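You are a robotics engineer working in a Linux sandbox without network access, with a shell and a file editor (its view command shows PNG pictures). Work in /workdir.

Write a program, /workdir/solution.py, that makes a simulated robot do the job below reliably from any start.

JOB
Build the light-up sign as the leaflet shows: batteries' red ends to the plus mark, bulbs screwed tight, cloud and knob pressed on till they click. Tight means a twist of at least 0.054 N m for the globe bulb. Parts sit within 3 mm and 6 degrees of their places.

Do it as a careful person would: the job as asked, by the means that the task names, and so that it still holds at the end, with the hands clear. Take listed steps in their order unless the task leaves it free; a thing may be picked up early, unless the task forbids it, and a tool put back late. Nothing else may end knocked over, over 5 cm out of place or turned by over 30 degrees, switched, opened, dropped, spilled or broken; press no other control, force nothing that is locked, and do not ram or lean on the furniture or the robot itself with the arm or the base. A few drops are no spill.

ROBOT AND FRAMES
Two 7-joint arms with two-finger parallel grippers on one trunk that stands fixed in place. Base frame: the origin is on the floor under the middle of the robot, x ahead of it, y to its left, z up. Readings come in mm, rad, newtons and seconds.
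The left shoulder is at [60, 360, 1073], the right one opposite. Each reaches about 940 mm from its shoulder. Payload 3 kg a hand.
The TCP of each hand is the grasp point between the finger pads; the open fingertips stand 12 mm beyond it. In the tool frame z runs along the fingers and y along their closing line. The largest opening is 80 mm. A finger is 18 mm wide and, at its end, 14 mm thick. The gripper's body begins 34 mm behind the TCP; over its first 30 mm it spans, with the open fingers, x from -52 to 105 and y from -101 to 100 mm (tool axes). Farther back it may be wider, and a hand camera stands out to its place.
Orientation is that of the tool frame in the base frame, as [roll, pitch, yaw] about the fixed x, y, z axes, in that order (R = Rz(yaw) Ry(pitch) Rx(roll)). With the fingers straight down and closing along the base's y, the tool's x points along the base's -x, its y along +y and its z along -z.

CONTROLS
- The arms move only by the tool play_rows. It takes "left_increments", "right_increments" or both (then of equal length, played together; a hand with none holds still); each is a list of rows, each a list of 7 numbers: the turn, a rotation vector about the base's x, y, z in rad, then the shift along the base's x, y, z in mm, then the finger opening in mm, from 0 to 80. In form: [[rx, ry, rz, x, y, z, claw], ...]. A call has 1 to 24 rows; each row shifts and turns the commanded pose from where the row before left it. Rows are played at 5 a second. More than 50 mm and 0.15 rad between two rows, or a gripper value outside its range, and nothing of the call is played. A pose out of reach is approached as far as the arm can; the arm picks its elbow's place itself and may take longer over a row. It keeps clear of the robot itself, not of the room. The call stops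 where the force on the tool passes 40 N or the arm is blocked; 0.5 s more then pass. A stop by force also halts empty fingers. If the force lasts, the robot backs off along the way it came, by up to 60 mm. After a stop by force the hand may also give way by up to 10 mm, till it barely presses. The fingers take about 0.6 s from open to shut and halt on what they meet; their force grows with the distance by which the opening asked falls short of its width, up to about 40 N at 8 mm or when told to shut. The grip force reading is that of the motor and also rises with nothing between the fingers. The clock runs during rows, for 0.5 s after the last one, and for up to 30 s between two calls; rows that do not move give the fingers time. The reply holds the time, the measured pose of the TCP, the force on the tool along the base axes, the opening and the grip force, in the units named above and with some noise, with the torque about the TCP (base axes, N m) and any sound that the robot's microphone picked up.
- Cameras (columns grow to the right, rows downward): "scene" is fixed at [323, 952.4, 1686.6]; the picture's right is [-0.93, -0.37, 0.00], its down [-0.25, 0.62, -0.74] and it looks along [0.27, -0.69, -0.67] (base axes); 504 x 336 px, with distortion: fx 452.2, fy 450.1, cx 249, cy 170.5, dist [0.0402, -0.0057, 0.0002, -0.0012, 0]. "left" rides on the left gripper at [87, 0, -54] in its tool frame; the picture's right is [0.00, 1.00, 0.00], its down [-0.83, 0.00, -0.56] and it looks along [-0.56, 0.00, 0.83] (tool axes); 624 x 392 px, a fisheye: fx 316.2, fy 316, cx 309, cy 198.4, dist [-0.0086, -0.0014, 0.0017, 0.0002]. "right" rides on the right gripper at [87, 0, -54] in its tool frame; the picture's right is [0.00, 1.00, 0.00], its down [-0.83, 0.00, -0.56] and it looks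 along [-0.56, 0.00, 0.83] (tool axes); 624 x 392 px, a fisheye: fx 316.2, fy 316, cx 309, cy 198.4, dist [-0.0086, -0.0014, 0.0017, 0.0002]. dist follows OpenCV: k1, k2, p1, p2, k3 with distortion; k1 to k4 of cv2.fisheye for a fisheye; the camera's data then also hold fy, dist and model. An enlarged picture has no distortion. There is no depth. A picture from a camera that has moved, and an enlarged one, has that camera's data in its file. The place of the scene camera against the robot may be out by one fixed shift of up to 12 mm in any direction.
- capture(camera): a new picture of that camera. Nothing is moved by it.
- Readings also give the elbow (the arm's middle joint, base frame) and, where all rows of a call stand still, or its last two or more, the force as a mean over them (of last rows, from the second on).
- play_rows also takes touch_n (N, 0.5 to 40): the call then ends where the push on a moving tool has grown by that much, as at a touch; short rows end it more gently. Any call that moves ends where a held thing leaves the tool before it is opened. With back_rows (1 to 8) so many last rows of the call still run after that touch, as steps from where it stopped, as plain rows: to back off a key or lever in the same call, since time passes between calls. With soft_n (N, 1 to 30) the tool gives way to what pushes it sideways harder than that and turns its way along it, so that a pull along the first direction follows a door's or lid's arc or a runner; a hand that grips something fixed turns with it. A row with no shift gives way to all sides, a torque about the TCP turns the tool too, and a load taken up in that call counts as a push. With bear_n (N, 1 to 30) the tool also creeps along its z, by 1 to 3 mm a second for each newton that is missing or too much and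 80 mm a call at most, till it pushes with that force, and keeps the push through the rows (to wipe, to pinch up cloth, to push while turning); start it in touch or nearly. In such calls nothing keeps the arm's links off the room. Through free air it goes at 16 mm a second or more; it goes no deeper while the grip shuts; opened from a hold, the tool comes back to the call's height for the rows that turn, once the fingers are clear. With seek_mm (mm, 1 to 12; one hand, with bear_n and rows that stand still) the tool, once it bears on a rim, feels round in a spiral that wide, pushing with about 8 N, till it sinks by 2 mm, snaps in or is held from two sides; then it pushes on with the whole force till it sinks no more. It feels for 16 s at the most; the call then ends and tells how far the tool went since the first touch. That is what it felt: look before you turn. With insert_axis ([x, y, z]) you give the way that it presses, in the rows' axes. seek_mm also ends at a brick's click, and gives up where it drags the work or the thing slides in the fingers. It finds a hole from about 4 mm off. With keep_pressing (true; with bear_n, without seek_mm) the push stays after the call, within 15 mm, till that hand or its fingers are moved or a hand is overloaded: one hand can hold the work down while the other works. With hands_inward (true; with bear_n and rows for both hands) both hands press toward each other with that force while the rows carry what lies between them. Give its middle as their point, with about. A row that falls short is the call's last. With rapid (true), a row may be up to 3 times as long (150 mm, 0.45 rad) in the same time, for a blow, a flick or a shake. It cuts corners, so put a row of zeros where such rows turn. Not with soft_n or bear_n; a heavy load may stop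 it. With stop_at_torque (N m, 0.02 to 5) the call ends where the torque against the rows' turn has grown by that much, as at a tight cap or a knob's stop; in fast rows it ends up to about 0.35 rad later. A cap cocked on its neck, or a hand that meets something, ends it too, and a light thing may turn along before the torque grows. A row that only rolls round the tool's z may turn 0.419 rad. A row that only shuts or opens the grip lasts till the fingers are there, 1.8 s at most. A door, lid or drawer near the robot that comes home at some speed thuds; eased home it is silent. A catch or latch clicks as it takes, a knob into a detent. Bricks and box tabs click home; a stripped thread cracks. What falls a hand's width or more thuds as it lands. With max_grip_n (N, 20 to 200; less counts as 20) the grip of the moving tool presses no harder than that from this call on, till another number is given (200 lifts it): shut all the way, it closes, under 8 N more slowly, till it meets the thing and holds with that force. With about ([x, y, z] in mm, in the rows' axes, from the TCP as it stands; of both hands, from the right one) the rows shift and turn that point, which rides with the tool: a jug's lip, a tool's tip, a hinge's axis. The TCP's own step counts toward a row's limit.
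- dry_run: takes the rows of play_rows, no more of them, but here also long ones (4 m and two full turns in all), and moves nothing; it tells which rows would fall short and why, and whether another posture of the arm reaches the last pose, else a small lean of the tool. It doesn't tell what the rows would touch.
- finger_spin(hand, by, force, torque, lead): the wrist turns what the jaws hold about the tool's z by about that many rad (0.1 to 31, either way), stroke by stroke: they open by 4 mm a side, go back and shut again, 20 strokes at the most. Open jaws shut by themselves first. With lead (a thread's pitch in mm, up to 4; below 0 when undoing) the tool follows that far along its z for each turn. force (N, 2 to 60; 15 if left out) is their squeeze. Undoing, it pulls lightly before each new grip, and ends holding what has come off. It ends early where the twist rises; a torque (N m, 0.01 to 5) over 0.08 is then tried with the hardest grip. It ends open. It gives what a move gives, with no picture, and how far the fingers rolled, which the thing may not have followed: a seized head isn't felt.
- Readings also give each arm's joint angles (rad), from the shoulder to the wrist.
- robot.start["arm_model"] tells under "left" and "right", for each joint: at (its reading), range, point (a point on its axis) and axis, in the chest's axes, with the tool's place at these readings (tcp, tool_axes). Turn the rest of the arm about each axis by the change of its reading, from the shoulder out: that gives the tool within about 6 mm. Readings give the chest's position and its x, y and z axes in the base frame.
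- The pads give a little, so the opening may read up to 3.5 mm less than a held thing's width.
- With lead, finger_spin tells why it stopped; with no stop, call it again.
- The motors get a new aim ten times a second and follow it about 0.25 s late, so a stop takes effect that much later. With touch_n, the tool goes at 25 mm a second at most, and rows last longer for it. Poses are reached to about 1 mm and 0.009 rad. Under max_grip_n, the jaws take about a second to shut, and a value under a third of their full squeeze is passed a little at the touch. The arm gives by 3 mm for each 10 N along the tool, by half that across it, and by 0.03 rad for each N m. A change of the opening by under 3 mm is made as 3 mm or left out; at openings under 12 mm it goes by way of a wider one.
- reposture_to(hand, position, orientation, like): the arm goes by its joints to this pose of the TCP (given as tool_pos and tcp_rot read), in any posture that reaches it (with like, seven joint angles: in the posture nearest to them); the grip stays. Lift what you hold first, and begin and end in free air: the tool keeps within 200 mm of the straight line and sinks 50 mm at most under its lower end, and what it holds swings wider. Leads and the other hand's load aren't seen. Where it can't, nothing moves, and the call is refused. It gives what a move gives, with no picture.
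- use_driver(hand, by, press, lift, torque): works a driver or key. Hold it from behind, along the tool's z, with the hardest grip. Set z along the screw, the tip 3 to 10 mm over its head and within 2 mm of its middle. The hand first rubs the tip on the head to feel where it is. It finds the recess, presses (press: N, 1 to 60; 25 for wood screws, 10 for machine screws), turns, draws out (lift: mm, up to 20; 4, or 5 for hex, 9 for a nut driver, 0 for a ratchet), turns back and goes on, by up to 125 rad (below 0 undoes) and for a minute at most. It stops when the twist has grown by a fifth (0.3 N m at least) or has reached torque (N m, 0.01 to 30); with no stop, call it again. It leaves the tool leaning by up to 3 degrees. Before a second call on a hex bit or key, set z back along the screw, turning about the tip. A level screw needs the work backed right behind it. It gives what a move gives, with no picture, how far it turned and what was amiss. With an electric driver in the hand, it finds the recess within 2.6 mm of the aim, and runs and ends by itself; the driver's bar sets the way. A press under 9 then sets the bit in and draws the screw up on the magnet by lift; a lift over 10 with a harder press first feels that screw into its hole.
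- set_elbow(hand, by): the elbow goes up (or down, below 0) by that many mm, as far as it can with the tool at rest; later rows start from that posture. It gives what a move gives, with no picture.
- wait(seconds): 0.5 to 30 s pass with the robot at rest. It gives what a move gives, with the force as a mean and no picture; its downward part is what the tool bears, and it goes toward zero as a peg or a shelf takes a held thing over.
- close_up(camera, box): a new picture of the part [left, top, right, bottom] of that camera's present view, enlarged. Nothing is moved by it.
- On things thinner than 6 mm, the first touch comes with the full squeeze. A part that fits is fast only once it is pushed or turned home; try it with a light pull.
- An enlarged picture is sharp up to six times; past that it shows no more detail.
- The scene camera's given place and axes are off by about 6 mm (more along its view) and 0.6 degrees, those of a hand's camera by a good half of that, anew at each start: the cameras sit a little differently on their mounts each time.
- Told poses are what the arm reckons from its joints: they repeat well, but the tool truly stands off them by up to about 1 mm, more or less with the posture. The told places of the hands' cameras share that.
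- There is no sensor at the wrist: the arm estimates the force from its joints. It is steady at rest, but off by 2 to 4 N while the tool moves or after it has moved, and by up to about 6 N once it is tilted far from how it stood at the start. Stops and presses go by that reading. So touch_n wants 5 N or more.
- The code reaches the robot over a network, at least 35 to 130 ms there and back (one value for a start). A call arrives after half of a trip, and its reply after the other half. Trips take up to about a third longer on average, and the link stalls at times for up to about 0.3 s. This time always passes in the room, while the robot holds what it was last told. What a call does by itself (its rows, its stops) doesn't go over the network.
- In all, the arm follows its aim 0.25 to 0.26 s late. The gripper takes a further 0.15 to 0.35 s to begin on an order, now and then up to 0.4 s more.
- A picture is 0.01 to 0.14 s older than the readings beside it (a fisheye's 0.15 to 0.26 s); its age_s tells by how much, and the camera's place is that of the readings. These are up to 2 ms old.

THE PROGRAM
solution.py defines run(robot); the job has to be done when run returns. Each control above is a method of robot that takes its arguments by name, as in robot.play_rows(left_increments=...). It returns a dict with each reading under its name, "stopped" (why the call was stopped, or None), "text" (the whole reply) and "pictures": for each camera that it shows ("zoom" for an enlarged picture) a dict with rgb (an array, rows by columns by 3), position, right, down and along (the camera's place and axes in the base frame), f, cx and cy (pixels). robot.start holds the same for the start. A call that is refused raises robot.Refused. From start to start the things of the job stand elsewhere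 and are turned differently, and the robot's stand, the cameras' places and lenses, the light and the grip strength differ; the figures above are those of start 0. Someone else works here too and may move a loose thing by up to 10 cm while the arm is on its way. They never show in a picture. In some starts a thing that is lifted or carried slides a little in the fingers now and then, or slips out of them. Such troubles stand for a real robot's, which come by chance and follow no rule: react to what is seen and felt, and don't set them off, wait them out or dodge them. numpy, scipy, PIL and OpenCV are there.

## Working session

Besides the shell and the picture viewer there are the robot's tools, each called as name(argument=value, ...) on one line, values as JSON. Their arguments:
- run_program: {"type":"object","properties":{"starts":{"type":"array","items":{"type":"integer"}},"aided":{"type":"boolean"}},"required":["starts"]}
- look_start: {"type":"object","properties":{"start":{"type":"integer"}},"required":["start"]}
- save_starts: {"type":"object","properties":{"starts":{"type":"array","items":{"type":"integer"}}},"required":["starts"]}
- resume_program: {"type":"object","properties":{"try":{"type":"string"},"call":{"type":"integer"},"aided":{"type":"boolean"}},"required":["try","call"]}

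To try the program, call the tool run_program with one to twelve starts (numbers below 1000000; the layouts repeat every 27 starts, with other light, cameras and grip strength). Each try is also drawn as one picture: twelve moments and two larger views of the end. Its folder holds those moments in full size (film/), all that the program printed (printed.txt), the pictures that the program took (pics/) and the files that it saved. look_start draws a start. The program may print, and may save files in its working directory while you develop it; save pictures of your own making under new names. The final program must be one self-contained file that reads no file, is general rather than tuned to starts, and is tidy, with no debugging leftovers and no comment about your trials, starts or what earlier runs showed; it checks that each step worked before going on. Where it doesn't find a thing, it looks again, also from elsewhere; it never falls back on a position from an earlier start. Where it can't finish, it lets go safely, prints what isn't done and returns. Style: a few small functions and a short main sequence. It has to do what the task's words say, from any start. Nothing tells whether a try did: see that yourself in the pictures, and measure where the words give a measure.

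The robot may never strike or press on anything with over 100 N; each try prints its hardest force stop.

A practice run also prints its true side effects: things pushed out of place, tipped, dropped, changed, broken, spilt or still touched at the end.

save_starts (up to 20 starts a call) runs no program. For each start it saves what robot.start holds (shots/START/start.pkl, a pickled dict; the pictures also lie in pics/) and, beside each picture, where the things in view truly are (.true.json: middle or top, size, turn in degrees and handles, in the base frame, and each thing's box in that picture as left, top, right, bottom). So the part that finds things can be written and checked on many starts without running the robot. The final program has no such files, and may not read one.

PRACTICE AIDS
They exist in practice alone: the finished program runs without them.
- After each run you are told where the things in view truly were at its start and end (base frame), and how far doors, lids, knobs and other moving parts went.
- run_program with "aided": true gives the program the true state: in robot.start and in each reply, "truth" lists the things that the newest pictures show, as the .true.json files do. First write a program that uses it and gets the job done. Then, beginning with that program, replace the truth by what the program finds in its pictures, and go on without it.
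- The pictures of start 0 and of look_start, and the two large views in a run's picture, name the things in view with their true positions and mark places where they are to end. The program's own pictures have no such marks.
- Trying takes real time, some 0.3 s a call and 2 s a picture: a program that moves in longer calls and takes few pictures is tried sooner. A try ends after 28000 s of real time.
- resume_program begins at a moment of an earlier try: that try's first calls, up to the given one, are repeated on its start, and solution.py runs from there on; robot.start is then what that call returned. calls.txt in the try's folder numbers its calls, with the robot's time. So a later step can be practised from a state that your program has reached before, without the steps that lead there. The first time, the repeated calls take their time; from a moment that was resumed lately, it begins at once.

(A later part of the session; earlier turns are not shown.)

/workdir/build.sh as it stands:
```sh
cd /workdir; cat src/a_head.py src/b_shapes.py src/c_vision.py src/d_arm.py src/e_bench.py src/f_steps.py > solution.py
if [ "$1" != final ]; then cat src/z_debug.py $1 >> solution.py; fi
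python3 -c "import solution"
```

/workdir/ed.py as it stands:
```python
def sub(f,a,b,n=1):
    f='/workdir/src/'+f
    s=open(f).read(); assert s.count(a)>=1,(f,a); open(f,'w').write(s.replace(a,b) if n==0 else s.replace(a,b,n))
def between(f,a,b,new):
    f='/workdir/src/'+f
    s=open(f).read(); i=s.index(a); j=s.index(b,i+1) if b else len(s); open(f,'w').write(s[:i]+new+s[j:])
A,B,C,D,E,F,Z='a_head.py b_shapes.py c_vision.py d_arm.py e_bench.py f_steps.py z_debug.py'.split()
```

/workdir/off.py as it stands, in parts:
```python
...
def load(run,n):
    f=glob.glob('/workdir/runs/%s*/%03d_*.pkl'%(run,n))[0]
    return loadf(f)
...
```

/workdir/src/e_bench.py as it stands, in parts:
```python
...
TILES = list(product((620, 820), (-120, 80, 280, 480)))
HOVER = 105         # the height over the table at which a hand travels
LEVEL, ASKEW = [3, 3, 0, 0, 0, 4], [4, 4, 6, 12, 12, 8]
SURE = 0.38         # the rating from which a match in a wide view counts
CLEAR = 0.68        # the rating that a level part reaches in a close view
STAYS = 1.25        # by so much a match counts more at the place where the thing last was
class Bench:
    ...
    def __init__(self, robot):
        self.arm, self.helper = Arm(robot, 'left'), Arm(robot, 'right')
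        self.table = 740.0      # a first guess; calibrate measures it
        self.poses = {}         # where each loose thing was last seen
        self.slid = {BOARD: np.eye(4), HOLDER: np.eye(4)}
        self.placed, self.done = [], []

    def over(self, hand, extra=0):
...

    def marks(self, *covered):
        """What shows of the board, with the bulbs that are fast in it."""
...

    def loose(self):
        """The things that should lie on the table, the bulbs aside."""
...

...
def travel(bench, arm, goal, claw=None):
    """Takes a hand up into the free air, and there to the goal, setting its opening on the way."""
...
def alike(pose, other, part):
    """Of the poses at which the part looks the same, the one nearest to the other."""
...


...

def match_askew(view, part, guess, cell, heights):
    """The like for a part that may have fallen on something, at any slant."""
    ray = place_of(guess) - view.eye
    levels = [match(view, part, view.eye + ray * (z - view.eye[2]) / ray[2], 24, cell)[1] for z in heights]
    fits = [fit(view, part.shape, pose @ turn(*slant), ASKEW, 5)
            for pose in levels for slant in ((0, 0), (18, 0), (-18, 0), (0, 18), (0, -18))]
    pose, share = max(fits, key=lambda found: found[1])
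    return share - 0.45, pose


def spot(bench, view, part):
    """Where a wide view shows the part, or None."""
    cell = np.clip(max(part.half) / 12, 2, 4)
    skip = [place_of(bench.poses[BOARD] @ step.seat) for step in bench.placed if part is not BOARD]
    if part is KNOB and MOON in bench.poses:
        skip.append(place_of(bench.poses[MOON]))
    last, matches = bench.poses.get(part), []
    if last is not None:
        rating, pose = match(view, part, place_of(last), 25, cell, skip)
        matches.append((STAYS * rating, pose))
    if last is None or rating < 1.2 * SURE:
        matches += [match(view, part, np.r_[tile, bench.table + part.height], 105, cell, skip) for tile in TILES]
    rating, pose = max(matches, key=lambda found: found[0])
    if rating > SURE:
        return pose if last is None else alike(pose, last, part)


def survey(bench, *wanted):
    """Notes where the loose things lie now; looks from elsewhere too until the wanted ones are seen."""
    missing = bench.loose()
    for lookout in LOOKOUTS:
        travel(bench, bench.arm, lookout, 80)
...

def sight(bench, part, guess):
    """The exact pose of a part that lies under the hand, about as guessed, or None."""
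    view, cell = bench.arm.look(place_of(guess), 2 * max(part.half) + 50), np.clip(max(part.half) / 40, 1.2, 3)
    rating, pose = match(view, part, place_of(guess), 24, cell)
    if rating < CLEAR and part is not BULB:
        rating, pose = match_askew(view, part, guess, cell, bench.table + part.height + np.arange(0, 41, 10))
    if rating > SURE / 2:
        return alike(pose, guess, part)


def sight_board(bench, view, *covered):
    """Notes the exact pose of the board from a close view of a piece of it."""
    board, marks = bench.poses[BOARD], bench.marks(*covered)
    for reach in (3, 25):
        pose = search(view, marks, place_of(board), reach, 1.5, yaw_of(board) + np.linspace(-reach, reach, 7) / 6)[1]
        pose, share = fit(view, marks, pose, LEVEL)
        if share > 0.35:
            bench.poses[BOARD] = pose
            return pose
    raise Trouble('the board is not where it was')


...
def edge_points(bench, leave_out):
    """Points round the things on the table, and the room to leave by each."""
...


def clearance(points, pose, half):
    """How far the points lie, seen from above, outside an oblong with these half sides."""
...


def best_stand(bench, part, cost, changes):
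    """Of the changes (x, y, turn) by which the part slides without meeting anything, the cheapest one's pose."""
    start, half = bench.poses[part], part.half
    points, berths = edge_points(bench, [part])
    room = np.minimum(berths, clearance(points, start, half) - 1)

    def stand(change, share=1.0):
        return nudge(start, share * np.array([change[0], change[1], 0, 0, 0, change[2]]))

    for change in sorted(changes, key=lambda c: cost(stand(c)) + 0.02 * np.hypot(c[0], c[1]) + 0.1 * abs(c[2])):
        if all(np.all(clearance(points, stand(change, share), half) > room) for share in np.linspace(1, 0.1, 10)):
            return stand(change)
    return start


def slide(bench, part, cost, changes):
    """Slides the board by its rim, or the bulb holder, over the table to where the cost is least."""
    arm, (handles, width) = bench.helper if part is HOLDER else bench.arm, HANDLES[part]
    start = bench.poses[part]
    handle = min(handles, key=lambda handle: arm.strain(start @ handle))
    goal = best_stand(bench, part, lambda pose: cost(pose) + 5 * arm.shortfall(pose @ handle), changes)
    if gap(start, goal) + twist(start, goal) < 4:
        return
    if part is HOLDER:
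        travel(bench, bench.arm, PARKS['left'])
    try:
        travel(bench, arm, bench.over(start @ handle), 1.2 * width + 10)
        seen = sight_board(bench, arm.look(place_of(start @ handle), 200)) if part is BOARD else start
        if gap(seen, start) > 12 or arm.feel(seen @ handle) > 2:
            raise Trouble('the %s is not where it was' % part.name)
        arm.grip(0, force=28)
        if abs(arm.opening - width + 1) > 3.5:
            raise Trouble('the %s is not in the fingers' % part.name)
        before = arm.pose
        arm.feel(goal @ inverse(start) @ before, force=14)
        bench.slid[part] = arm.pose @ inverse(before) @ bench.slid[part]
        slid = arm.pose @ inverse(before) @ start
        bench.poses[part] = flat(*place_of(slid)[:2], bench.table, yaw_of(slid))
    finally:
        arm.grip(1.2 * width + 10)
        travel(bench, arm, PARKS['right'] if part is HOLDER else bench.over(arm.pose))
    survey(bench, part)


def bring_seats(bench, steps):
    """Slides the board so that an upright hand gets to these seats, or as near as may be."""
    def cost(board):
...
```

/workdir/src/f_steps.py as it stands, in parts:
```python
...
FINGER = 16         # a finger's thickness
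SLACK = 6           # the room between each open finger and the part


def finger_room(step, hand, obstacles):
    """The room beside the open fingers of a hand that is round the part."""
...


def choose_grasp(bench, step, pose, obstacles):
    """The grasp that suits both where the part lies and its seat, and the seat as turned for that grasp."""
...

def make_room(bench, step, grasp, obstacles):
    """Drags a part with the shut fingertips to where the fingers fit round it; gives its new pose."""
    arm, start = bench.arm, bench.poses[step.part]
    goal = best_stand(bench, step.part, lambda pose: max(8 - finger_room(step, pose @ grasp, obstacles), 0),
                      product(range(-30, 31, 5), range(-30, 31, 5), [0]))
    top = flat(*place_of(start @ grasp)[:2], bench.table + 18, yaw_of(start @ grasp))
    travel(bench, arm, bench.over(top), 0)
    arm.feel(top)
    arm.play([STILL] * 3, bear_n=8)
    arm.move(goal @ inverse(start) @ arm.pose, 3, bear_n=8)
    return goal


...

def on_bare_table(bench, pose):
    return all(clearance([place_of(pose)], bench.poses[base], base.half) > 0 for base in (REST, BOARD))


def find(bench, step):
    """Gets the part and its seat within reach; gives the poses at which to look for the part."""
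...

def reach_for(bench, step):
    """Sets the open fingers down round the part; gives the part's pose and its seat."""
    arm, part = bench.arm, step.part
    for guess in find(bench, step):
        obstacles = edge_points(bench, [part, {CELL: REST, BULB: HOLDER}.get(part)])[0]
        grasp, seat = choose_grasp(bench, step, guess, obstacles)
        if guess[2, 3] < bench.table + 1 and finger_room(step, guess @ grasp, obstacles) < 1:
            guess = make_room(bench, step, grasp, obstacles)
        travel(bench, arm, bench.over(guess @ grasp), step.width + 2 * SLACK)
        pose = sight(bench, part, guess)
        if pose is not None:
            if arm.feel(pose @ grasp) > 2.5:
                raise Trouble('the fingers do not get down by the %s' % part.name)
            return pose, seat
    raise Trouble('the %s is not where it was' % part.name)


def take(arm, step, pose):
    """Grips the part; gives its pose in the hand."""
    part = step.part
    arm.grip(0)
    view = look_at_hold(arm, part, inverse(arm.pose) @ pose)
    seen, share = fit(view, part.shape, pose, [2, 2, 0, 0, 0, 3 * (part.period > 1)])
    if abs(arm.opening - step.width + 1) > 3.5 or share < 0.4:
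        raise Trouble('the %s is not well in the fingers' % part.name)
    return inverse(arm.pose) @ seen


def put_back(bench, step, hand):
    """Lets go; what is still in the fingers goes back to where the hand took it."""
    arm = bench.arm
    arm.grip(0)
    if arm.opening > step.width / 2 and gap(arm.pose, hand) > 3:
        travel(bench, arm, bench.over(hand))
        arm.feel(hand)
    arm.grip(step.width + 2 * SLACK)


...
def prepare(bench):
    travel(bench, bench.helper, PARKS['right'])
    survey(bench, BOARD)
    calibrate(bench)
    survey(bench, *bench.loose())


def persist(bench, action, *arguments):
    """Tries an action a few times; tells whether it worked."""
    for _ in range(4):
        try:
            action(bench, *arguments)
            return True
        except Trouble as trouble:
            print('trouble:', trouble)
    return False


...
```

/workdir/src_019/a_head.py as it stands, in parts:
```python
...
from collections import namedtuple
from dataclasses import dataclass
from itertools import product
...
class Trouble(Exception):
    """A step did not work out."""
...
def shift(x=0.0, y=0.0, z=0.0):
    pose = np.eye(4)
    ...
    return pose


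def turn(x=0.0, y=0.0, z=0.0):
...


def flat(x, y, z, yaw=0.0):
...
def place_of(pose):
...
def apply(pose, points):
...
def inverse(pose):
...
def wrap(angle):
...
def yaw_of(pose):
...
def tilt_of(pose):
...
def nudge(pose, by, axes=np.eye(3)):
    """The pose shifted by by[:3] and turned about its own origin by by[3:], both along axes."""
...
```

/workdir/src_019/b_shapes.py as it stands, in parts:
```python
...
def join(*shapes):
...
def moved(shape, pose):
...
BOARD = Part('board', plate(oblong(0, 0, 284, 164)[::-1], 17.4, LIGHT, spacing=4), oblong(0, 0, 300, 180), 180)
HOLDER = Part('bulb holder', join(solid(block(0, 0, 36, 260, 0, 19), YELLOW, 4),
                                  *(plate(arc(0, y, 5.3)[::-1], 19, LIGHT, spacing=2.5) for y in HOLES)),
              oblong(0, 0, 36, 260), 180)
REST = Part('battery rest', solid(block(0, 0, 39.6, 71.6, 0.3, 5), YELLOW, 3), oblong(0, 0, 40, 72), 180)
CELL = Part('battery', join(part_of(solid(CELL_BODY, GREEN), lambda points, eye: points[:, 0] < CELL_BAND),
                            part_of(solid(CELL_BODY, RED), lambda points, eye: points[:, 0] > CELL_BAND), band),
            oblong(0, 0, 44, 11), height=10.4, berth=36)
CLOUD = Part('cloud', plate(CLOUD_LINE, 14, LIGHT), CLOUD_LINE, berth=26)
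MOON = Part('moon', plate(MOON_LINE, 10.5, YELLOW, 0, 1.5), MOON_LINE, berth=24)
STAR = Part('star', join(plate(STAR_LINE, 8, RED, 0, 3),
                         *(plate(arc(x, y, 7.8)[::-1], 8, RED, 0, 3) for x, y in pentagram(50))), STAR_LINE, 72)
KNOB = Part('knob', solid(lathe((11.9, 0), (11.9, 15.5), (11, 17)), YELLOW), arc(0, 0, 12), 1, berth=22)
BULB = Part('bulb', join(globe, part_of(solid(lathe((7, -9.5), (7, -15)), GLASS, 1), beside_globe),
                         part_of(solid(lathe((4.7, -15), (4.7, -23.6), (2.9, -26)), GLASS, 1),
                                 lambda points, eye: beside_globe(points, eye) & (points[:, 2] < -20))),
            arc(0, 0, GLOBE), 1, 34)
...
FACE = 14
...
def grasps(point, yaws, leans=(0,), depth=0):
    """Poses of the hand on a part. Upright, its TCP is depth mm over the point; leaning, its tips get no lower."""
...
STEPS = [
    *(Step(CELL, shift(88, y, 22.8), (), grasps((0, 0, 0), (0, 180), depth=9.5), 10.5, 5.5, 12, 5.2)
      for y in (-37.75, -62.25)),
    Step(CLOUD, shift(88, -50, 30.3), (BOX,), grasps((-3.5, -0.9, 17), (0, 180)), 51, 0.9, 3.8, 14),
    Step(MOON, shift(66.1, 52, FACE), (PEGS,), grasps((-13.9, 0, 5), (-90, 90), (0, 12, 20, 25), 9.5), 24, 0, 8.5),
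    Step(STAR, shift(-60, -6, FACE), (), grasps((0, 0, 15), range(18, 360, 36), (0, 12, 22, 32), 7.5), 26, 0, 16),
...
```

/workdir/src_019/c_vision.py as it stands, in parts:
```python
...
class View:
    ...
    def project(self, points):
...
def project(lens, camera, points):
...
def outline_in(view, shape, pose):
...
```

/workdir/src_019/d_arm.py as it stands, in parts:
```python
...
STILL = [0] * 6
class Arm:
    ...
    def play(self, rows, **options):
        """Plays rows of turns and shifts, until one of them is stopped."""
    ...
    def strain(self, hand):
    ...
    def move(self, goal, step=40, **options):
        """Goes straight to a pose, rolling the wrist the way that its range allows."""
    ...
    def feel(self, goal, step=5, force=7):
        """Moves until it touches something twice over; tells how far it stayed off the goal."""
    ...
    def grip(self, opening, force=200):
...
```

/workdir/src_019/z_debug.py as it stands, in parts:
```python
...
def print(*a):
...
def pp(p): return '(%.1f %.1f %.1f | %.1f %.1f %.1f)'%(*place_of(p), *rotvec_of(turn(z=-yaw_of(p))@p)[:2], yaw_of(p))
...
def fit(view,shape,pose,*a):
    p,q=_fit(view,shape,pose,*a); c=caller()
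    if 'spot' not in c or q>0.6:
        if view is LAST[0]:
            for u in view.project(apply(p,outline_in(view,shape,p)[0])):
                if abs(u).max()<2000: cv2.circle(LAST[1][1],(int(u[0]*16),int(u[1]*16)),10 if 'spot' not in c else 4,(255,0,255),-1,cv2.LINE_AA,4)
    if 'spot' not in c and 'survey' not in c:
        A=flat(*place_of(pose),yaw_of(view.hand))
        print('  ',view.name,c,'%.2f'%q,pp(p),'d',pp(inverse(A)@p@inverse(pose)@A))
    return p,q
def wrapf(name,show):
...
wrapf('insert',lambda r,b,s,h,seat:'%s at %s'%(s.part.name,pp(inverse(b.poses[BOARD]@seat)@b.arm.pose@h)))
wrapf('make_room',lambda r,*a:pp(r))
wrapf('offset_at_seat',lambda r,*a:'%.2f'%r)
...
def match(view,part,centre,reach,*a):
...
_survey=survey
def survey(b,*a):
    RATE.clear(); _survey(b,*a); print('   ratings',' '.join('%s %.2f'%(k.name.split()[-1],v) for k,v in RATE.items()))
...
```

View /tmp/m.png

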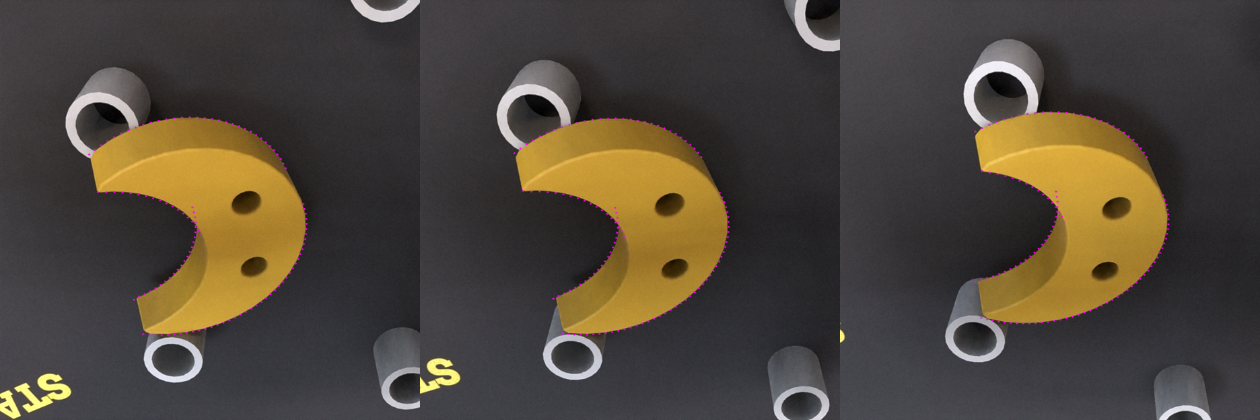

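```bash
cd /workdir && python3 - <<'E'
from ed import *
between(E,"def match_askew(","def spot(","")
between(E,"def spot(","def survey(",'''def spot(bench, view, part):
    """Where a wide view shows the part, or None."""
    cell = np.clip(max(part.half) / 12, 2, 4)
    skip = [place_of(bench.poses[BOARD] @ step.seat) for step in bench.placed if part is not BOARD]
    if part is KNOB and MOON in bench.poses:
        skip.append(place_of(bench.poses[MOON]))
    centres = [np.r_[tile, bench.table + part.height] for tile in TILES]
    if part in bench.lay:
        centres += [apply(bench.poses[BOARD], [x, 0, FACE + 8]) for x in (-70, 70)]
    last, matches = bench.poses.get(part), []
    if last is not None:
        rating, pose = match(view, part, place_of(last), 25, cell, skip)
        matches.append((STAYS * rating, pose))
    if last is None or rating < 1.2 * SURE:
        matches += [match(view, part, centre, 105, cell, skip) for centre in centres]
    rating, pose = max(matches, key=lambda found: found[0])
    if rating > SURE:
        return pose if last is None else alike(pose, last, part)


''')
between(E,"def sight(bench","def sight_board(",'''def lies_askew(bench, part, pose):
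    return part is not BULB and (pose[2, 3] > bench.table + part.height + 3 or tilt_of(pose) > 6)


def sight(bench, part, guess):
    """The exact pose of a part that lies under the hand, about as guessed or fallen on something, or None."""
    view, ground = bench.arm.look(place_of(guess), 2 * max(part.half) + 50), bench.table + part.height
    ray, cell = place_of(guess) - view.eye, np.clip(max(part.half) / 40, 1.2, 3)

    def match_at(z):
        return match(view, part, view.eye + ray * (z - view.eye[2]) / ray[2], 24, cell)
    rating, pose = match_at(ground if lies_askew(bench, part, guess) else guess[2, 3])
    if rating < CLEAR and part is not BULB:
        starts = product([match_at(ground + height)[1] for height in range(0, 41, 10)], SLANTS)
        fallen, share = max((fit(view, part.shape, level @ slant, ASKEW, 5) for level, slant in starts),
                            key=lambda found: found[1])
        if share > 0.6 and lies_askew(bench, part, fallen):
            return fallen
    if rating > SURE / 2:
        return alike(pose, guess, part)


''')
sub(E,"""LEVEL, ASKEW = [3, 3, 0, 0, 0, 4], [4, 4, 6, 12, 12, 8]
""","""LEVEL, ASKEW = [3, 3, 0, 0, 0, 4], [4, 4, 6, 12, 12, 8]
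SLANTS = [turn(x, y) for x, y in ((0, 0), (18, 0), (-18, 0), (0, 18), (0, -18))]
""")
sub(E,"""        self.slid = {""","""        self.lay = {}           # where each part last lay free before it was lifted
        self.slid = {""")
sub(E,"""    room = np.minimum(berths, clearance(points, start, half) - 1)
""","""    room = np.minimum(berths, clearance(points, start, half) - 1)
    if part is BOARD:
        room[room < -1] = -np.inf       # what lies on it rides along
""")
sub(E,"""        before = arm.pose
        arm.feel(goal @ inverse(start) @ before, force=14)
        bench.slid[part] = arm.pose @ inverse(before) @ bench.slid[part]
        slid = arm.pose @ inverse(before) @ start
        bench.poses[part] = flat(*place_of(slid)[:2], bench.table, yaw_of(slid))
""","""        arm.feel(goal @ inverse(start) @ arm.pose, force=14)
        bench.poses[part] = goal
""")
sub(E,"""    survey(bench, part)


def bring_seats""","""    survey(bench, part)
    bench.slid[part] = bench.poses[part] @ inverse(start) @ bench.slid[part]


def bring_seats""")

# --- steps
sub(A,"from dataclasses import dataclass","from dataclasses import dataclass, replace")
between(F,"def make_room(","def on_bare_table(",'''def make_room(bench, step, pose, grasp, obstacles):
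    """Drags a part with the shut fingertips to where the fingers fit round it."""
    arm, part = bench.arm, step.part
    bench.poses[part] = pose
    goal = best_stand(bench, part, lambda stand: max(8 - finger_room(step, stand @ grasp, obstacles), 0),
                      product(range(-30, 31, 5), range(-30, 31, 5), [0]))
    top = flat(*place_of(pose @ grasp)[:2], bench.table + 18, yaw_of(pose @ grasp))
    travel(bench, arm, bench.over(top), 0)
    arm.feel(top)
    arm.play([STILL] * 3, bear_n=8)
    arm.move(goal @ inverse(pose) @ arm.pose, 3, bear_n=8)
    bench.poses[part] = goal


def retrieve(bench, step, pose):
    """Lifts a part that has fallen on something back to where it lay."""
    arm, part = bench.arm, step.part
    lay = alike(bench.lay[part], pose, part)
    fittings = join(bench.marks(), *(moved(placed.part.shape, placed.seat) for placed in bench.placed))
    obstacles = apply(bench.poses[BOARD], fittings(np.array([0, 0, 900]))[0])
    ways = [step, replace(step, grasps=ACROSS_MOON, width=52)] if part is MOON else [step]

    def hand_at(grasp):
        return flat(*place_of(pose @ grasp), yaw_of(pose)) @ shift(*-place_of(grasp)) @ grasp

    def cost(way, grasp):
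        crowding, slope = max(5 - finger_room(way, hand_at(grasp), obstacles), 0), abs((pose @ grasp)[2, 1])
        return arm.strain(hand_at(grasp)) + arm.strain(lay @ grasp) + 2 * crowding + 10 * slope
    way, grasp = min(((way, grasp) for way in ways for grasp in way.grasps), key=lambda pair: cost(*pair))
    travel(bench, arm, bench.over(hand_at(grasp)), way.width + 2 * SLACK)
    arm.feel(hand_at(grasp))
    if shut_on(arm, way):
        put_back(bench, way, lay @ grasp)
        bench.poses[part] = lay
    arm.grip(way.width + 2 * SLACK)


def shut_on(arm, step):
    """Shuts the fingers; tells whether they stop at the part's width."""
    arm.grip(0)
    return abs(arm.opening - step.width + 1) < 3.5


def look_at_hold(arm, part, hold):
    return arm.look(place_of(arm.pose @ hold), 2.6 * max(part.half) + 30)


''')
between(F,"def reach_for(","def put_back(",'''def reach_for(bench, step):
    """Sets the open fingers down round the part; gives the part's pose and its seat."""
    arm, part = bench.arm, step.part
    for guess in find(bench, step):
        obstacles = edge_points(bench, [part, {CELL: REST, BULB: HOLDER}.get(part)])[0]
        grasp, seat = choose_grasp(bench, step, guess, obstacles)
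        travel(bench, arm, bench.over(guess @ grasp), step.width + 2 * SLACK)
        pose = sight(bench, part, guess)
        if pose is not None:
            break
    else:
        raise Trouble('the %s is not where it was' % part.name)
    if lies_askew(bench, part, pose):
        retrieve(bench, step, pose)
        raise Trouble('the %s lay askew' % part.name)
    if pose[2, 3] < bench.table + 1 and finger_room(step, pose @ grasp, obstacles) < 1:
        make_room(bench, step, pose, grasp, obstacles)
        raise Trouble('the %s lay too close to something' % part.name)
    if arm.feel(pose @ grasp) > 2.5:
        raise Trouble('the fingers do not get down by the %s' % part.name)
    bench.lay[part] = pose
    return pose, seat


def take(arm, step, pose):
    """Grips the part; gives its pose in the hand."""
    part, held = step.part, shut_on(arm, step)
    view = look_at_hold(arm, part, inverse(arm.pose) @ pose)
    seen, share = fit(view, part.shape, pose, [2, 2, 0, 0, 0, 3 * (part.period > 1)])
    if not held or share < 0.4:
        raise Trouble('the %s is not well in the fingers' % part.name)
    return inverse(arm.pose) @ seen


''')
sub(F,"""SLACK = 6           # the room between each open finger and the part
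""","""SLACK = 6           # the room between each open finger and the part
ACROSS_MOON = grasps((0, 0, 5), [side + yaw for side in (0, 180) for yaw in range(-30, 31, 10)], depth=9.5)
""")
sub(F,"""    survey(bench, *bench.loose())
""","""    survey(bench, *bench.loose())
    bench.lay = {step.part: bench.poses[step.part] for step in STEPS if step.part is not BULB}
""")
sub(F,"    for _ in range(4):\n        try:","    for _ in range(7):\n        try:")
sub(Z,"wrapf('make_room',lambda r,*a:pp(r))","wrapf('make_room',lambda r,b,s,*a:pp(b.poses[s.part]))\nwrapf('sight',lambda r,b,p,g:'%s %s'%(p.name,r is not None and pp(r)))\nwrapf('retrieve',lambda r,b,s,p:pp(b.arm.pose))\nwrapf('shut_on',lambda r,a,s:'%s %.1f of %.1f at %s'%(r,a.opening,s.width,pp(a.pose)))")
sub(Z,"if 'spot' not in c or q>0.6:","if ('spot' not in c or q>0.6) and a[0] is not ASKEW and 'match_at' not in c:")
sub(Z,"if 'spot' not in c and 'survey' not in c:","if 'spot' not in c and 'survey' not in c and a[0] is not ASKEW and 'match_at' not in c:")
E
cat >> src/z_debug.py <<'E'
_sight=sight
def sight(b,part,g):
    p=_sight(b,part,g); view=LAST[0]
    if p is not None:
        for u in view.project(apply(p,outline_in(view,part.shape,p)[0])):
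            if abs(u).max()<2000: cv2.circle(LAST[1][1],(int(u[0]*16),int(u[1]*16)),14,(255,0,255),-1,cv2.LINE_AA,4)
    return p
E
cat > src/y_drop.py <<'E'


# ---- drop test (dev): lets parts fall over the board on their way to the seat
import random
DROPS={}; _insert=insert; _fp=fit_part; _prep=prepare
def prepare(bench):
    _prep(bench); random.seed(int(1000*bench.poses[BOARD][0,3]))
def insert(bench,step,hold,seat):
    arm=bench.arm; n=DROPS.get(step,0)
    if n<{CELL:int(step is STEPS[0]),CLOUD:2,MOON:3,STAR:2}.get(step.part,0):
        DROPS[step]=n+1
        a=bench.over(arm.pose); b=bench.over(bench.poses[BOARD]@seat@inverse(hold),20)
        for _ in range(100):
            f=random.uniform(.3,1); g=nudge(a,f*np.r_[place_of(b)-place_of(a),0,0,wrap(yaw_of(b)-yaw_of(a))])
            if clearance([place_of(g)],bench.poses[BOARD],BOARD.half)[0]<10: break
        travel(bench,arm,g); arm.grip(80)
        raise Trouble('INJECTED drop of %s at %.2f'%(step.part.name,f))
    _insert(bench,step,hold,seat)
def persist(bench,action,*arguments):
    left=5
    while left:
        try: action(bench,*arguments); return True
        except Trouble as t:
            print('trouble:',t); left=5 if 'INJ' in str(t) else left-1
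    return False
def fit_part(bench,step):
    if step.part in (BULB,KNOB): bench.done.append(step); return
    _fp(bench,step)
E
sh build.sh src/y_drop.py; awk 'length > 120 {print FILENAME": "FNR": "length}' src/[a-f]_*.py; cat > /tmp/t.py <<'E'
import sys; sys.path.insert(0,'/workdir')
from off import *
import types
v=load('019_start115',34)
class A:
    def look(s,*a): return v
b=types.SimpleNamespace(arm=A(),table=741.)
print(pp(sight(b,MOON,flat(728,161,741,-113))), pp(sight(b,MOON,flat(712,158,763,-108))))
E
python3 /tmp/t.py
```

```text
(713.9 161.1 765.6 | -15.6 -15.3 -106.9) (713.9 161.1 765.6 | -15.6 -15.3 -106.9)
```

```bash
cd /workdir && python3 - <<'E'
from ed import *
sub(F,"""        return flat(*place_of(pose @ grasp), yaw_of(pose)) @ shift(*-place_of(grasp)) @ grasp
""","""        pads = apply(grasp, [0, 0, -8])
        return flat(*apply(pose, pads), yaw_of(pose)) @ shift(*-pads) @ grasp
""")
E
sh build.sh src/y_drop.py
```

```text
(no output)
```

run_program(starts=[135,136,138,140,142,143])

```text
start 135: the program ran to its end; ended at 875 s after 531 calls; force stops 0; side effects: none; picture: runs/020_start135/film.png
truly, at the start (base frame, mm): sign board middle [825.0, 69.0, 757.0], turned -84.0 degrees; large star middle [755.0, 353.0, 751.0], turned -87.0 degrees; crescent moon middle [603.0, 304.0, 745.0], turned -107.0 degrees; globe bulb middle [608.0, -132.0, 767.0], turned -96.0 degrees; globe bulb middle [663.0, -138.0, 767.0], turned -96.0 degrees; globe bulb middle [717.0, -143.0, 767.0], turned -96.0 degrees; globe bulb middle [772.0, -149.0, 767.0], turned -96.0 degrees; globe bulb middle [827.0, -154.0, 767.0], turned -96.0 degrees; small battery middle [601.0, 42.0, 751.0], turned -69.0 degrees; small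 battery middle [640.0, 57.0, 751.0], turned -69.0 degrees; cloud cover middle [616.0, 159.0, 747.0], turned -61.0 degrees; dimmer knob middle [630.0, -33.0, 748.0], turned -99.0 degrees; bulb holder middle [717.0, -143.0, 749.0], turned -96.0 degrees; battery rest middle [621.0, 49.0, 744.0], turned -69.0 degrees
truly, at the end (base frame, mm): sign board middle [829.0, 80.0, 757.0], turned -83.0 degrees; large star middle [823.0, 140.0, 765.0], turned -83.0 degrees; crescent moon middle [887.0, 27.0, 759.0], turned -83.0 degrees; globe bulb middle [608.0, -132.0, 767.0], turned -96.0 degrees; globe bulb middle [663.0, -138.0, 767.0], turned -96.0 degrees; globe bulb middle [717.0, -143.0, 767.0], turned -96.0 degrees; globe bulb middle [772.0, -149.0, 767.0], turned -96.0 degrees; globe bulb middle [827.0, -154.0, 767.0], turned -96.0 degrees; small battery middle [778.0, -15.0, 763.0], turned -83.0 degrees; cloud cover middle [791.0, -13.0, 777.0], turned -83.0 degrees; dimmer knob middle [630.0, -33.0, 748.0], turned -99.0 degrees
82 trouble: INJECTED drop of battery at 0.94
116 trouble: the battery lay askew
226 trouble: INJECTED drop of cloud at 0.97
264 trouble: the cloud lay askew
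286 trouble: INJECTED drop of cloud at 0.95
306 trouble: the cloud lay askew
335 trouble: the part slipped out of the fingers
441 trouble: INJECTED drop of moon at 0.98
500 trouble: the moon lay askew
532 trouble: INJECTED drop of moon at 0.94
578 trouble: the moon lay askew
607 trouble: INJECTED drop of moon at 0.38
651 trouble: the moon lay askew
713 trouble: the star is not well in the fingers
737 trouble: INJECTED drop of star at 0.92
763 trouble: the star lay askew
788 trouble: INJECTED drop of star at 0.82
815 trouble: the star lay askew
875 the sign is built

start 136: the program ran to its end; ended at 143 s after 85 calls; force stops 0; side effects: none; picture: runs/020_start136/film.png
truly, at the start (base frame, mm): sign board middle [771.0, 63.0, 757.0], turned -92.0 degrees; large star middle [772.0, 323.0, 751.0], turned -82.0 degrees; crescent moon middle [621.0, 367.0, 745.0], turned -127.0 degrees; globe bulb middle [623.0, -140.0, 767.0], turned -88.0 degrees; globe bulb middle [678.0, -138.0, 767.0], turned -88.0 degrees; globe bulb middle [733.0, -136.0, 767.0], turned -88.0 degrees; globe bulb middle [788.0, -134.0, 767.0], turned -88.0 degrees; globe bulb middle [843.0, -132.0, 767.0], turned -88.0 degrees; small battery middle [583.0, 34.0, 751.0], turned -85.0 degrees; small battery middle [625.0, 38.0, 751.0], turned -85.0 degrees; cloud cover middle [609.0, 166.0, 747.0], turned -107.0 degrees; dimmer knob middle [579.0, -26.0, 748.0], turned -112.0 degrees; battery rest middle [604.0, 36.0, 744.0], turned -85.0 degrees; bulb holder middle [733.0, -136.0, 749.0], turned -88.0 degrees
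truly, at the end (base frame, mm): sign board middle [771.0, 63.0, 757.0], turned -92.0 degrees; large star middle [772.0, 323.0, 751.0], turned -82.0 degrees; crescent moon middle [621.0, 367.0, 745.0], turned -127.0 degrees; globe bulb middle [623.0, -140.0, 767.0], turned -88.0 degrees; globe bulb middle [678.0, -138.0, 767.0], turned -88.0 degrees; globe bulb middle [733.0, -136.0, 767.0], turned -88.0 degrees; globe bulb middle [788.0, -134.0, 767.0], turned -88.0 degrees; globe bulb middle [843.0, -132.0, 767.0], turned -88.0 degrees; small battery middle [672.0, -1.0, 745.0], turned -89.0 degrees; small battery middle [624.0, 38.0, 751.0], turned -85.0 degrees; cloud cover middle [609.0, 166.0, 747.0], turned -107.0 degrees; dimmer knob middle [579.0, -26.0, 748.0], turned -112.0 degrees
64 trouble: INJECTED drop of battery at 0.61
79 trouble: the fingers do not get down by the battery
93 trouble: the fingers do not get down by the battery
108 trouble: the fingers do not get down by the battery
123 trouble: the fingers do not get down by the battery
137 trouble: the fingers do not get down by the battery
143 not done: battery, battery, cloud, moon, star, bulb, bulb, bulb, bulb, bulb, knob

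start 138: the program ran to its end; ended at 437 s after 278 calls; force stops 0; side effects: none; picture: runs/020_start138/film.png
truly, at the start (base frame, mm): sign board middle [799.0, 54.0, 757.0], turned -89.0 degrees; large star middle [767.0, 327.0, 751.0], turned -70.0 degrees; crescent moon middle [627.0, 357.0, 745.0], turned -93.0 degrees; globe bulb middle [635.0, -149.0, 767.0], turned -87.0 degrees; globe bulb middle [690.0, -146.0, 767.0], turned -87.0 degrees; globe bulb middle [745.0, -143.0, 767.0], turned -87.0 degrees; globe bulb middle [800.0, -140.0, 767.0], turned -87.0 degrees; globe bulb middle [855.0, -138.0, 767.0], turned -87.0 degrees; small battery middle [578.0, 104.0, 751.0], turned -92.0 degrees; small battery middle [620.0, 103.0, 751.0], turned -92.0 degrees; cloud cover middle [617.0, 197.0, 747.0], turned -99.0 degrees; dimmer knob middle [661.0, 28.0, 748.0], turned -93.0 degrees; battery rest middle [599.0, 103.0, 744.0], turned -92.0 degrees; bulb holder middle [745.0, -143.0, 749.0], turned -87.0 degrees
truly, at the end (base frame, mm): sign board middle [788.0, 73.0, 757.0], turned -89.0 degrees; large star middle [767.0, 327.0, 751.0], turned -70.0 degrees; crescent moon middle [627.0, 357.0, 745.0], turned -93.0 degrees; globe bulb middle [635.0, -149.0, 767.0], turned -87.0 degrees; globe bulb middle [690.0, -146.0, 767.0], turned -87.0 degrees; globe bulb middle [745.0, -143.0, 767.0], turned -87.0 degrees; globe bulb middle [800.0, -140.0, 767.0], turned -87.0 degrees; globe bulb middle [855.0, -138.0, 767.0], turned -87.0 degrees; small battery middle [726.0, -16.0, 763.0], turned -90.0 degrees; small battery middle [751.0, -16.0, 763.0], turned -89.0 degrees; cloud cover middle [677.0, 29.0, 767.0], turned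 -87.0 degrees; dimmer knob middle [658.0, 28.0, 748.0], turned -92.0 degrees
85 trouble: INJECTED drop of battery at 0.80
159 trouble: the battery lay askew
227 trouble: INJECTED drop of cloud at 0.73
258 trouble: the cloud lay askew
283 trouble: INJECTED drop of cloud at 0.76
300 trouble: no cloud in sight
309 trouble: the cloud is not where it was
321 trouble: the cloud is not where it was
332 trouble: the cloud is not where it was
346 trouble: the cloud is not where it was
365 trouble: the board is not where it was
382 trouble: the board is not where it was
399 trouble: the board is not where it was
416 trouble: the board is not where it was
433 trouble: the board is not where it was
437 not done: cloud, moon, star, bulb, bulb, bulb, bulb, bulb, knob, board back in its place

start 140: the program ran to its end; ended at 401 s after 231 calls; force stops 0; side effects: none; picture: runs/020_start140/film.png
truly, at the start (base frame, mm): sign board middle [785.0, 77.0, 757.0], turned -85.0 degrees; large star middle [826.0, 342.0, 751.0], turned -90.0 degrees; crescent moon middle [643.0, 365.0, 745.0], turned -105.0 degrees; globe bulb middle [692.0, -122.0, 767.0], turned -95.0 degrees; globe bulb middle [747.0, -127.0, 767.0], turned -95.0 degrees; globe bulb middle [802.0, -132.0, 767.0], turned -95.0 degrees; globe bulb middle [856.0, -137.0, 767.0], turned -95.0 degrees; globe bulb middle [911.0, -142.0, 767.0], turned -95.0 degrees; small battery middle [580.0, 105.0, 751.0], turned -72.0 degrees; small battery middle [620.0, 118.0, 751.0], turned -72.0 degrees; cloud cover middle [612.0, 222.0, 747.0], turned -68.0 degrees; dimmer knob middle [589.0, 40.0, 748.0], turned -117.0 degrees; battery rest middle [600.0, 112.0, 744.0], turned -72.0 degrees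; bulb holder middle [802.0, -132.0, 749.0], turned -95.0 degrees
truly, at the end (base frame, mm): sign board middle [785.0, 77.0, 757.0], turned -85.0 degrees; large star middle [826.0, 342.0, 751.0], turned -90.0 degrees; crescent moon middle [643.0, 365.0, 745.0], turned -105.0 degrees; globe bulb middle [692.0, -122.0, 767.0], turned -95.0 degrees; globe bulb middle [747.0, -127.0, 767.0], turned -95.0 degrees; globe bulb middle [802.0, -132.0, 767.0], turned -95.0 degrees; globe bulb middle [856.0, -137.0, 767.0], turned -95.0 degrees; globe bulb middle [911.0, -142.0, 767.0], turned -95.0 degrees; small battery middle [755.0, -14.0, 763.0], turned -85.0 degrees; small battery middle [730.0, -16.0, 763.0], turned -86.0 degrees; cloud cover middle [612.0, 223.0, 747.0], turned 114.0 degrees; dimmer knob middle [589.0, 40.0, 748.0], turned -117.0 degrees
72 trouble: INJECTED drop of battery at 0.70
106 trouble: the battery lay askew
226 trouble: INJECTED drop of cloud at 0.84
265 trouble: the cloud lay askew
298 trouble: the cloud lay askew
331 trouble: the cloud lay askew
364 trouble: the cloud lay askew
396 trouble: the cloud lay askew
401 not done: cloud, moon, star, bulb, bulb, bulb, bulb, bulb, knob

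start 142: the program ran to its end; ended at 336 s after 207 calls; force stops 0; side effects: none; picture: runs/020_start142/film.png
truly, at the start (base frame, mm): sign board middle [776.0, 59.0, 757.0], turned -84.0 degrees; large star middle [778.0, 362.0, 751.0], turned -68.0 degrees; crescent moon middle [588.0, 343.0, 745.0], turned -128.0 degrees; globe bulb middle [605.0, -144.0, 767.0], turned -93.0 degrees; globe bulb middle [659.0, -147.0, 767.0], turned -93.0 degrees; globe bulb middle [714.0, -150.0, 767.0], turned -93.0 degrees; globe bulb middle [769.0, -152.0, 767.0], turned -93.0 degrees; globe bulb middle [824.0, -155.0, 767.0], turned -93.0 degrees; small battery middle [581.0, 59.0, 751.0], turned -88.0 degrees; small battery middle [623.0, 61.0, 751.0], turned -88.0 degrees; cloud cover middle [616.0, 186.0, 747.0], turned -71.0 degrees; dimmer knob middle [597.0, -48.0, 748.0], turned -81.0 degrees; bulb holder middle [714.0, -150.0, 749.0], turned -93.0 degrees; battery rest middle [602.0, 60.0, 744.0], turned -88.0 degrees
truly, at the end (base frame, mm): sign board middle [776.0, 62.0, 757.0], turned -84.0 degrees; large star middle [778.0, 362.0, 751.0], turned -68.0 degrees; crescent moon middle [588.0, 343.0, 745.0], turned -128.0 degrees; globe bulb middle [605.0, -144.0, 767.0], turned -93.0 degrees; globe bulb middle [659.0, -147.0, 767.0], turned -93.0 degrees; globe bulb middle [714.0, -150.0, 767.0], turned -93.0 degrees; globe bulb middle [769.0, -152.0, 767.0], turned -93.0 degrees; globe bulb middle [824.0, -155.0, 767.0], turned -93.0 degrees; small battery middle [723.0, -32.0, 763.0], turned -84.0 degrees; cloud cover middle [743.0, -29.0, 782.0], turned -94.0 degrees; dimmer knob middle [597.0, -48.0, 748.0], turned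 -81.0 degrees
81 trouble: INJECTED drop of battery at 0.86
144 trouble: the battery lay askew
176 trouble: the battery lay askew
240 trouble: INJECTED drop of cloud at 0.98
251 trouble: the hand does not get there
265 trouble: the hand does not get there
278 trouble: the hand does not get there
291 trouble: the hand does not get there
304 trouble: the hand does not get there
336 not done: cloud, moon, star, bulb, bulb, bulb, bulb, bulb, knob

start 143: the program ran to its end; ended at 281 s after 168 calls; force stops 1, the hardest at 54 N; side effects: none; picture: runs/020_start143/film.png
truly, at the start (base frame, mm): sign board middle [806.0, 71.0, 757.0], turned -96.0 degrees; large star middle [752.0, 332.0, 751.0], turned -86.0 degrees; crescent moon middle [629.0, 294.0, 745.0], turned -121.0 degrees; globe bulb middle [597.0, -154.0, 767.0], turned -82.0 degrees; globe bulb middle [651.0, -147.0, 767.0], turned -82.0 degrees; globe bulb middle [706.0, -140.0, 767.0], turned -82.0 degrees; globe bulb middle [760.0, -132.0, 767.0], turned -82.0 degrees; globe bulb middle [815.0, -125.0, 767.0], turned -82.0 degrees; small battery middle [597.0, 38.0, 751.0], turned -80.0 degrees; small battery middle [638.0, 45.0, 751.0], turned -80.0 degrees; cloud cover middle [593.0, 187.0, 747.0], turned -74.0 degrees; dimmer knob middle [632.0, -39.0, 748.0], turned -76.0 degrees; bulb holder middle [706.0, -140.0, 749.0], turned -82.0 degrees; battery rest middle [618.0, 42.0, 744.0], turned -80.0 degrees
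truly, at the end (base frame, mm): sign board middle [807.0, 72.0, 757.0], turned -96.0 degrees; large star middle [752.0, 332.0, 751.0], turned -86.0 degrees; crescent moon middle [629.0, 294.0, 745.0], turned -121.0 degrees; globe bulb middle [597.0, -154.0, 767.0], turned -82.0 degrees; globe bulb middle [651.0, -147.0, 767.0], turned -82.0 degrees; globe bulb middle [706.0, -140.0, 767.0], turned -82.0 degrees; globe bulb middle [760.0, -132.0, 767.0], turned -82.0 degrees; globe bulb middle [815.0, -125.0, 767.0], turned -82.0 degrees; small battery middle [761.0, -12.0, 763.0], turned -94.0 degrees; small battery middle [637.0, 45.0, 751.0], turned -80.0 degrees; cloud cover middle [593.0, 187.0, 747.0], turned -74.0 degrees; dimmer knob middle [632.0, -39.0, 748.0], turned -76.0 degrees
85 trouble: INJECTED drop of battery at 0.99
121 trouble: the battery does not sit in its place
144 trouble: the battery lay askew
180 trouble: the battery lay askew
214 trouble: the battery does not sit in its place
247 trouble: the battery lay askew
281 not done: battery, battery, cloud, moon, star, bulb, bulb, bulb, bulb, bulb, knob
```

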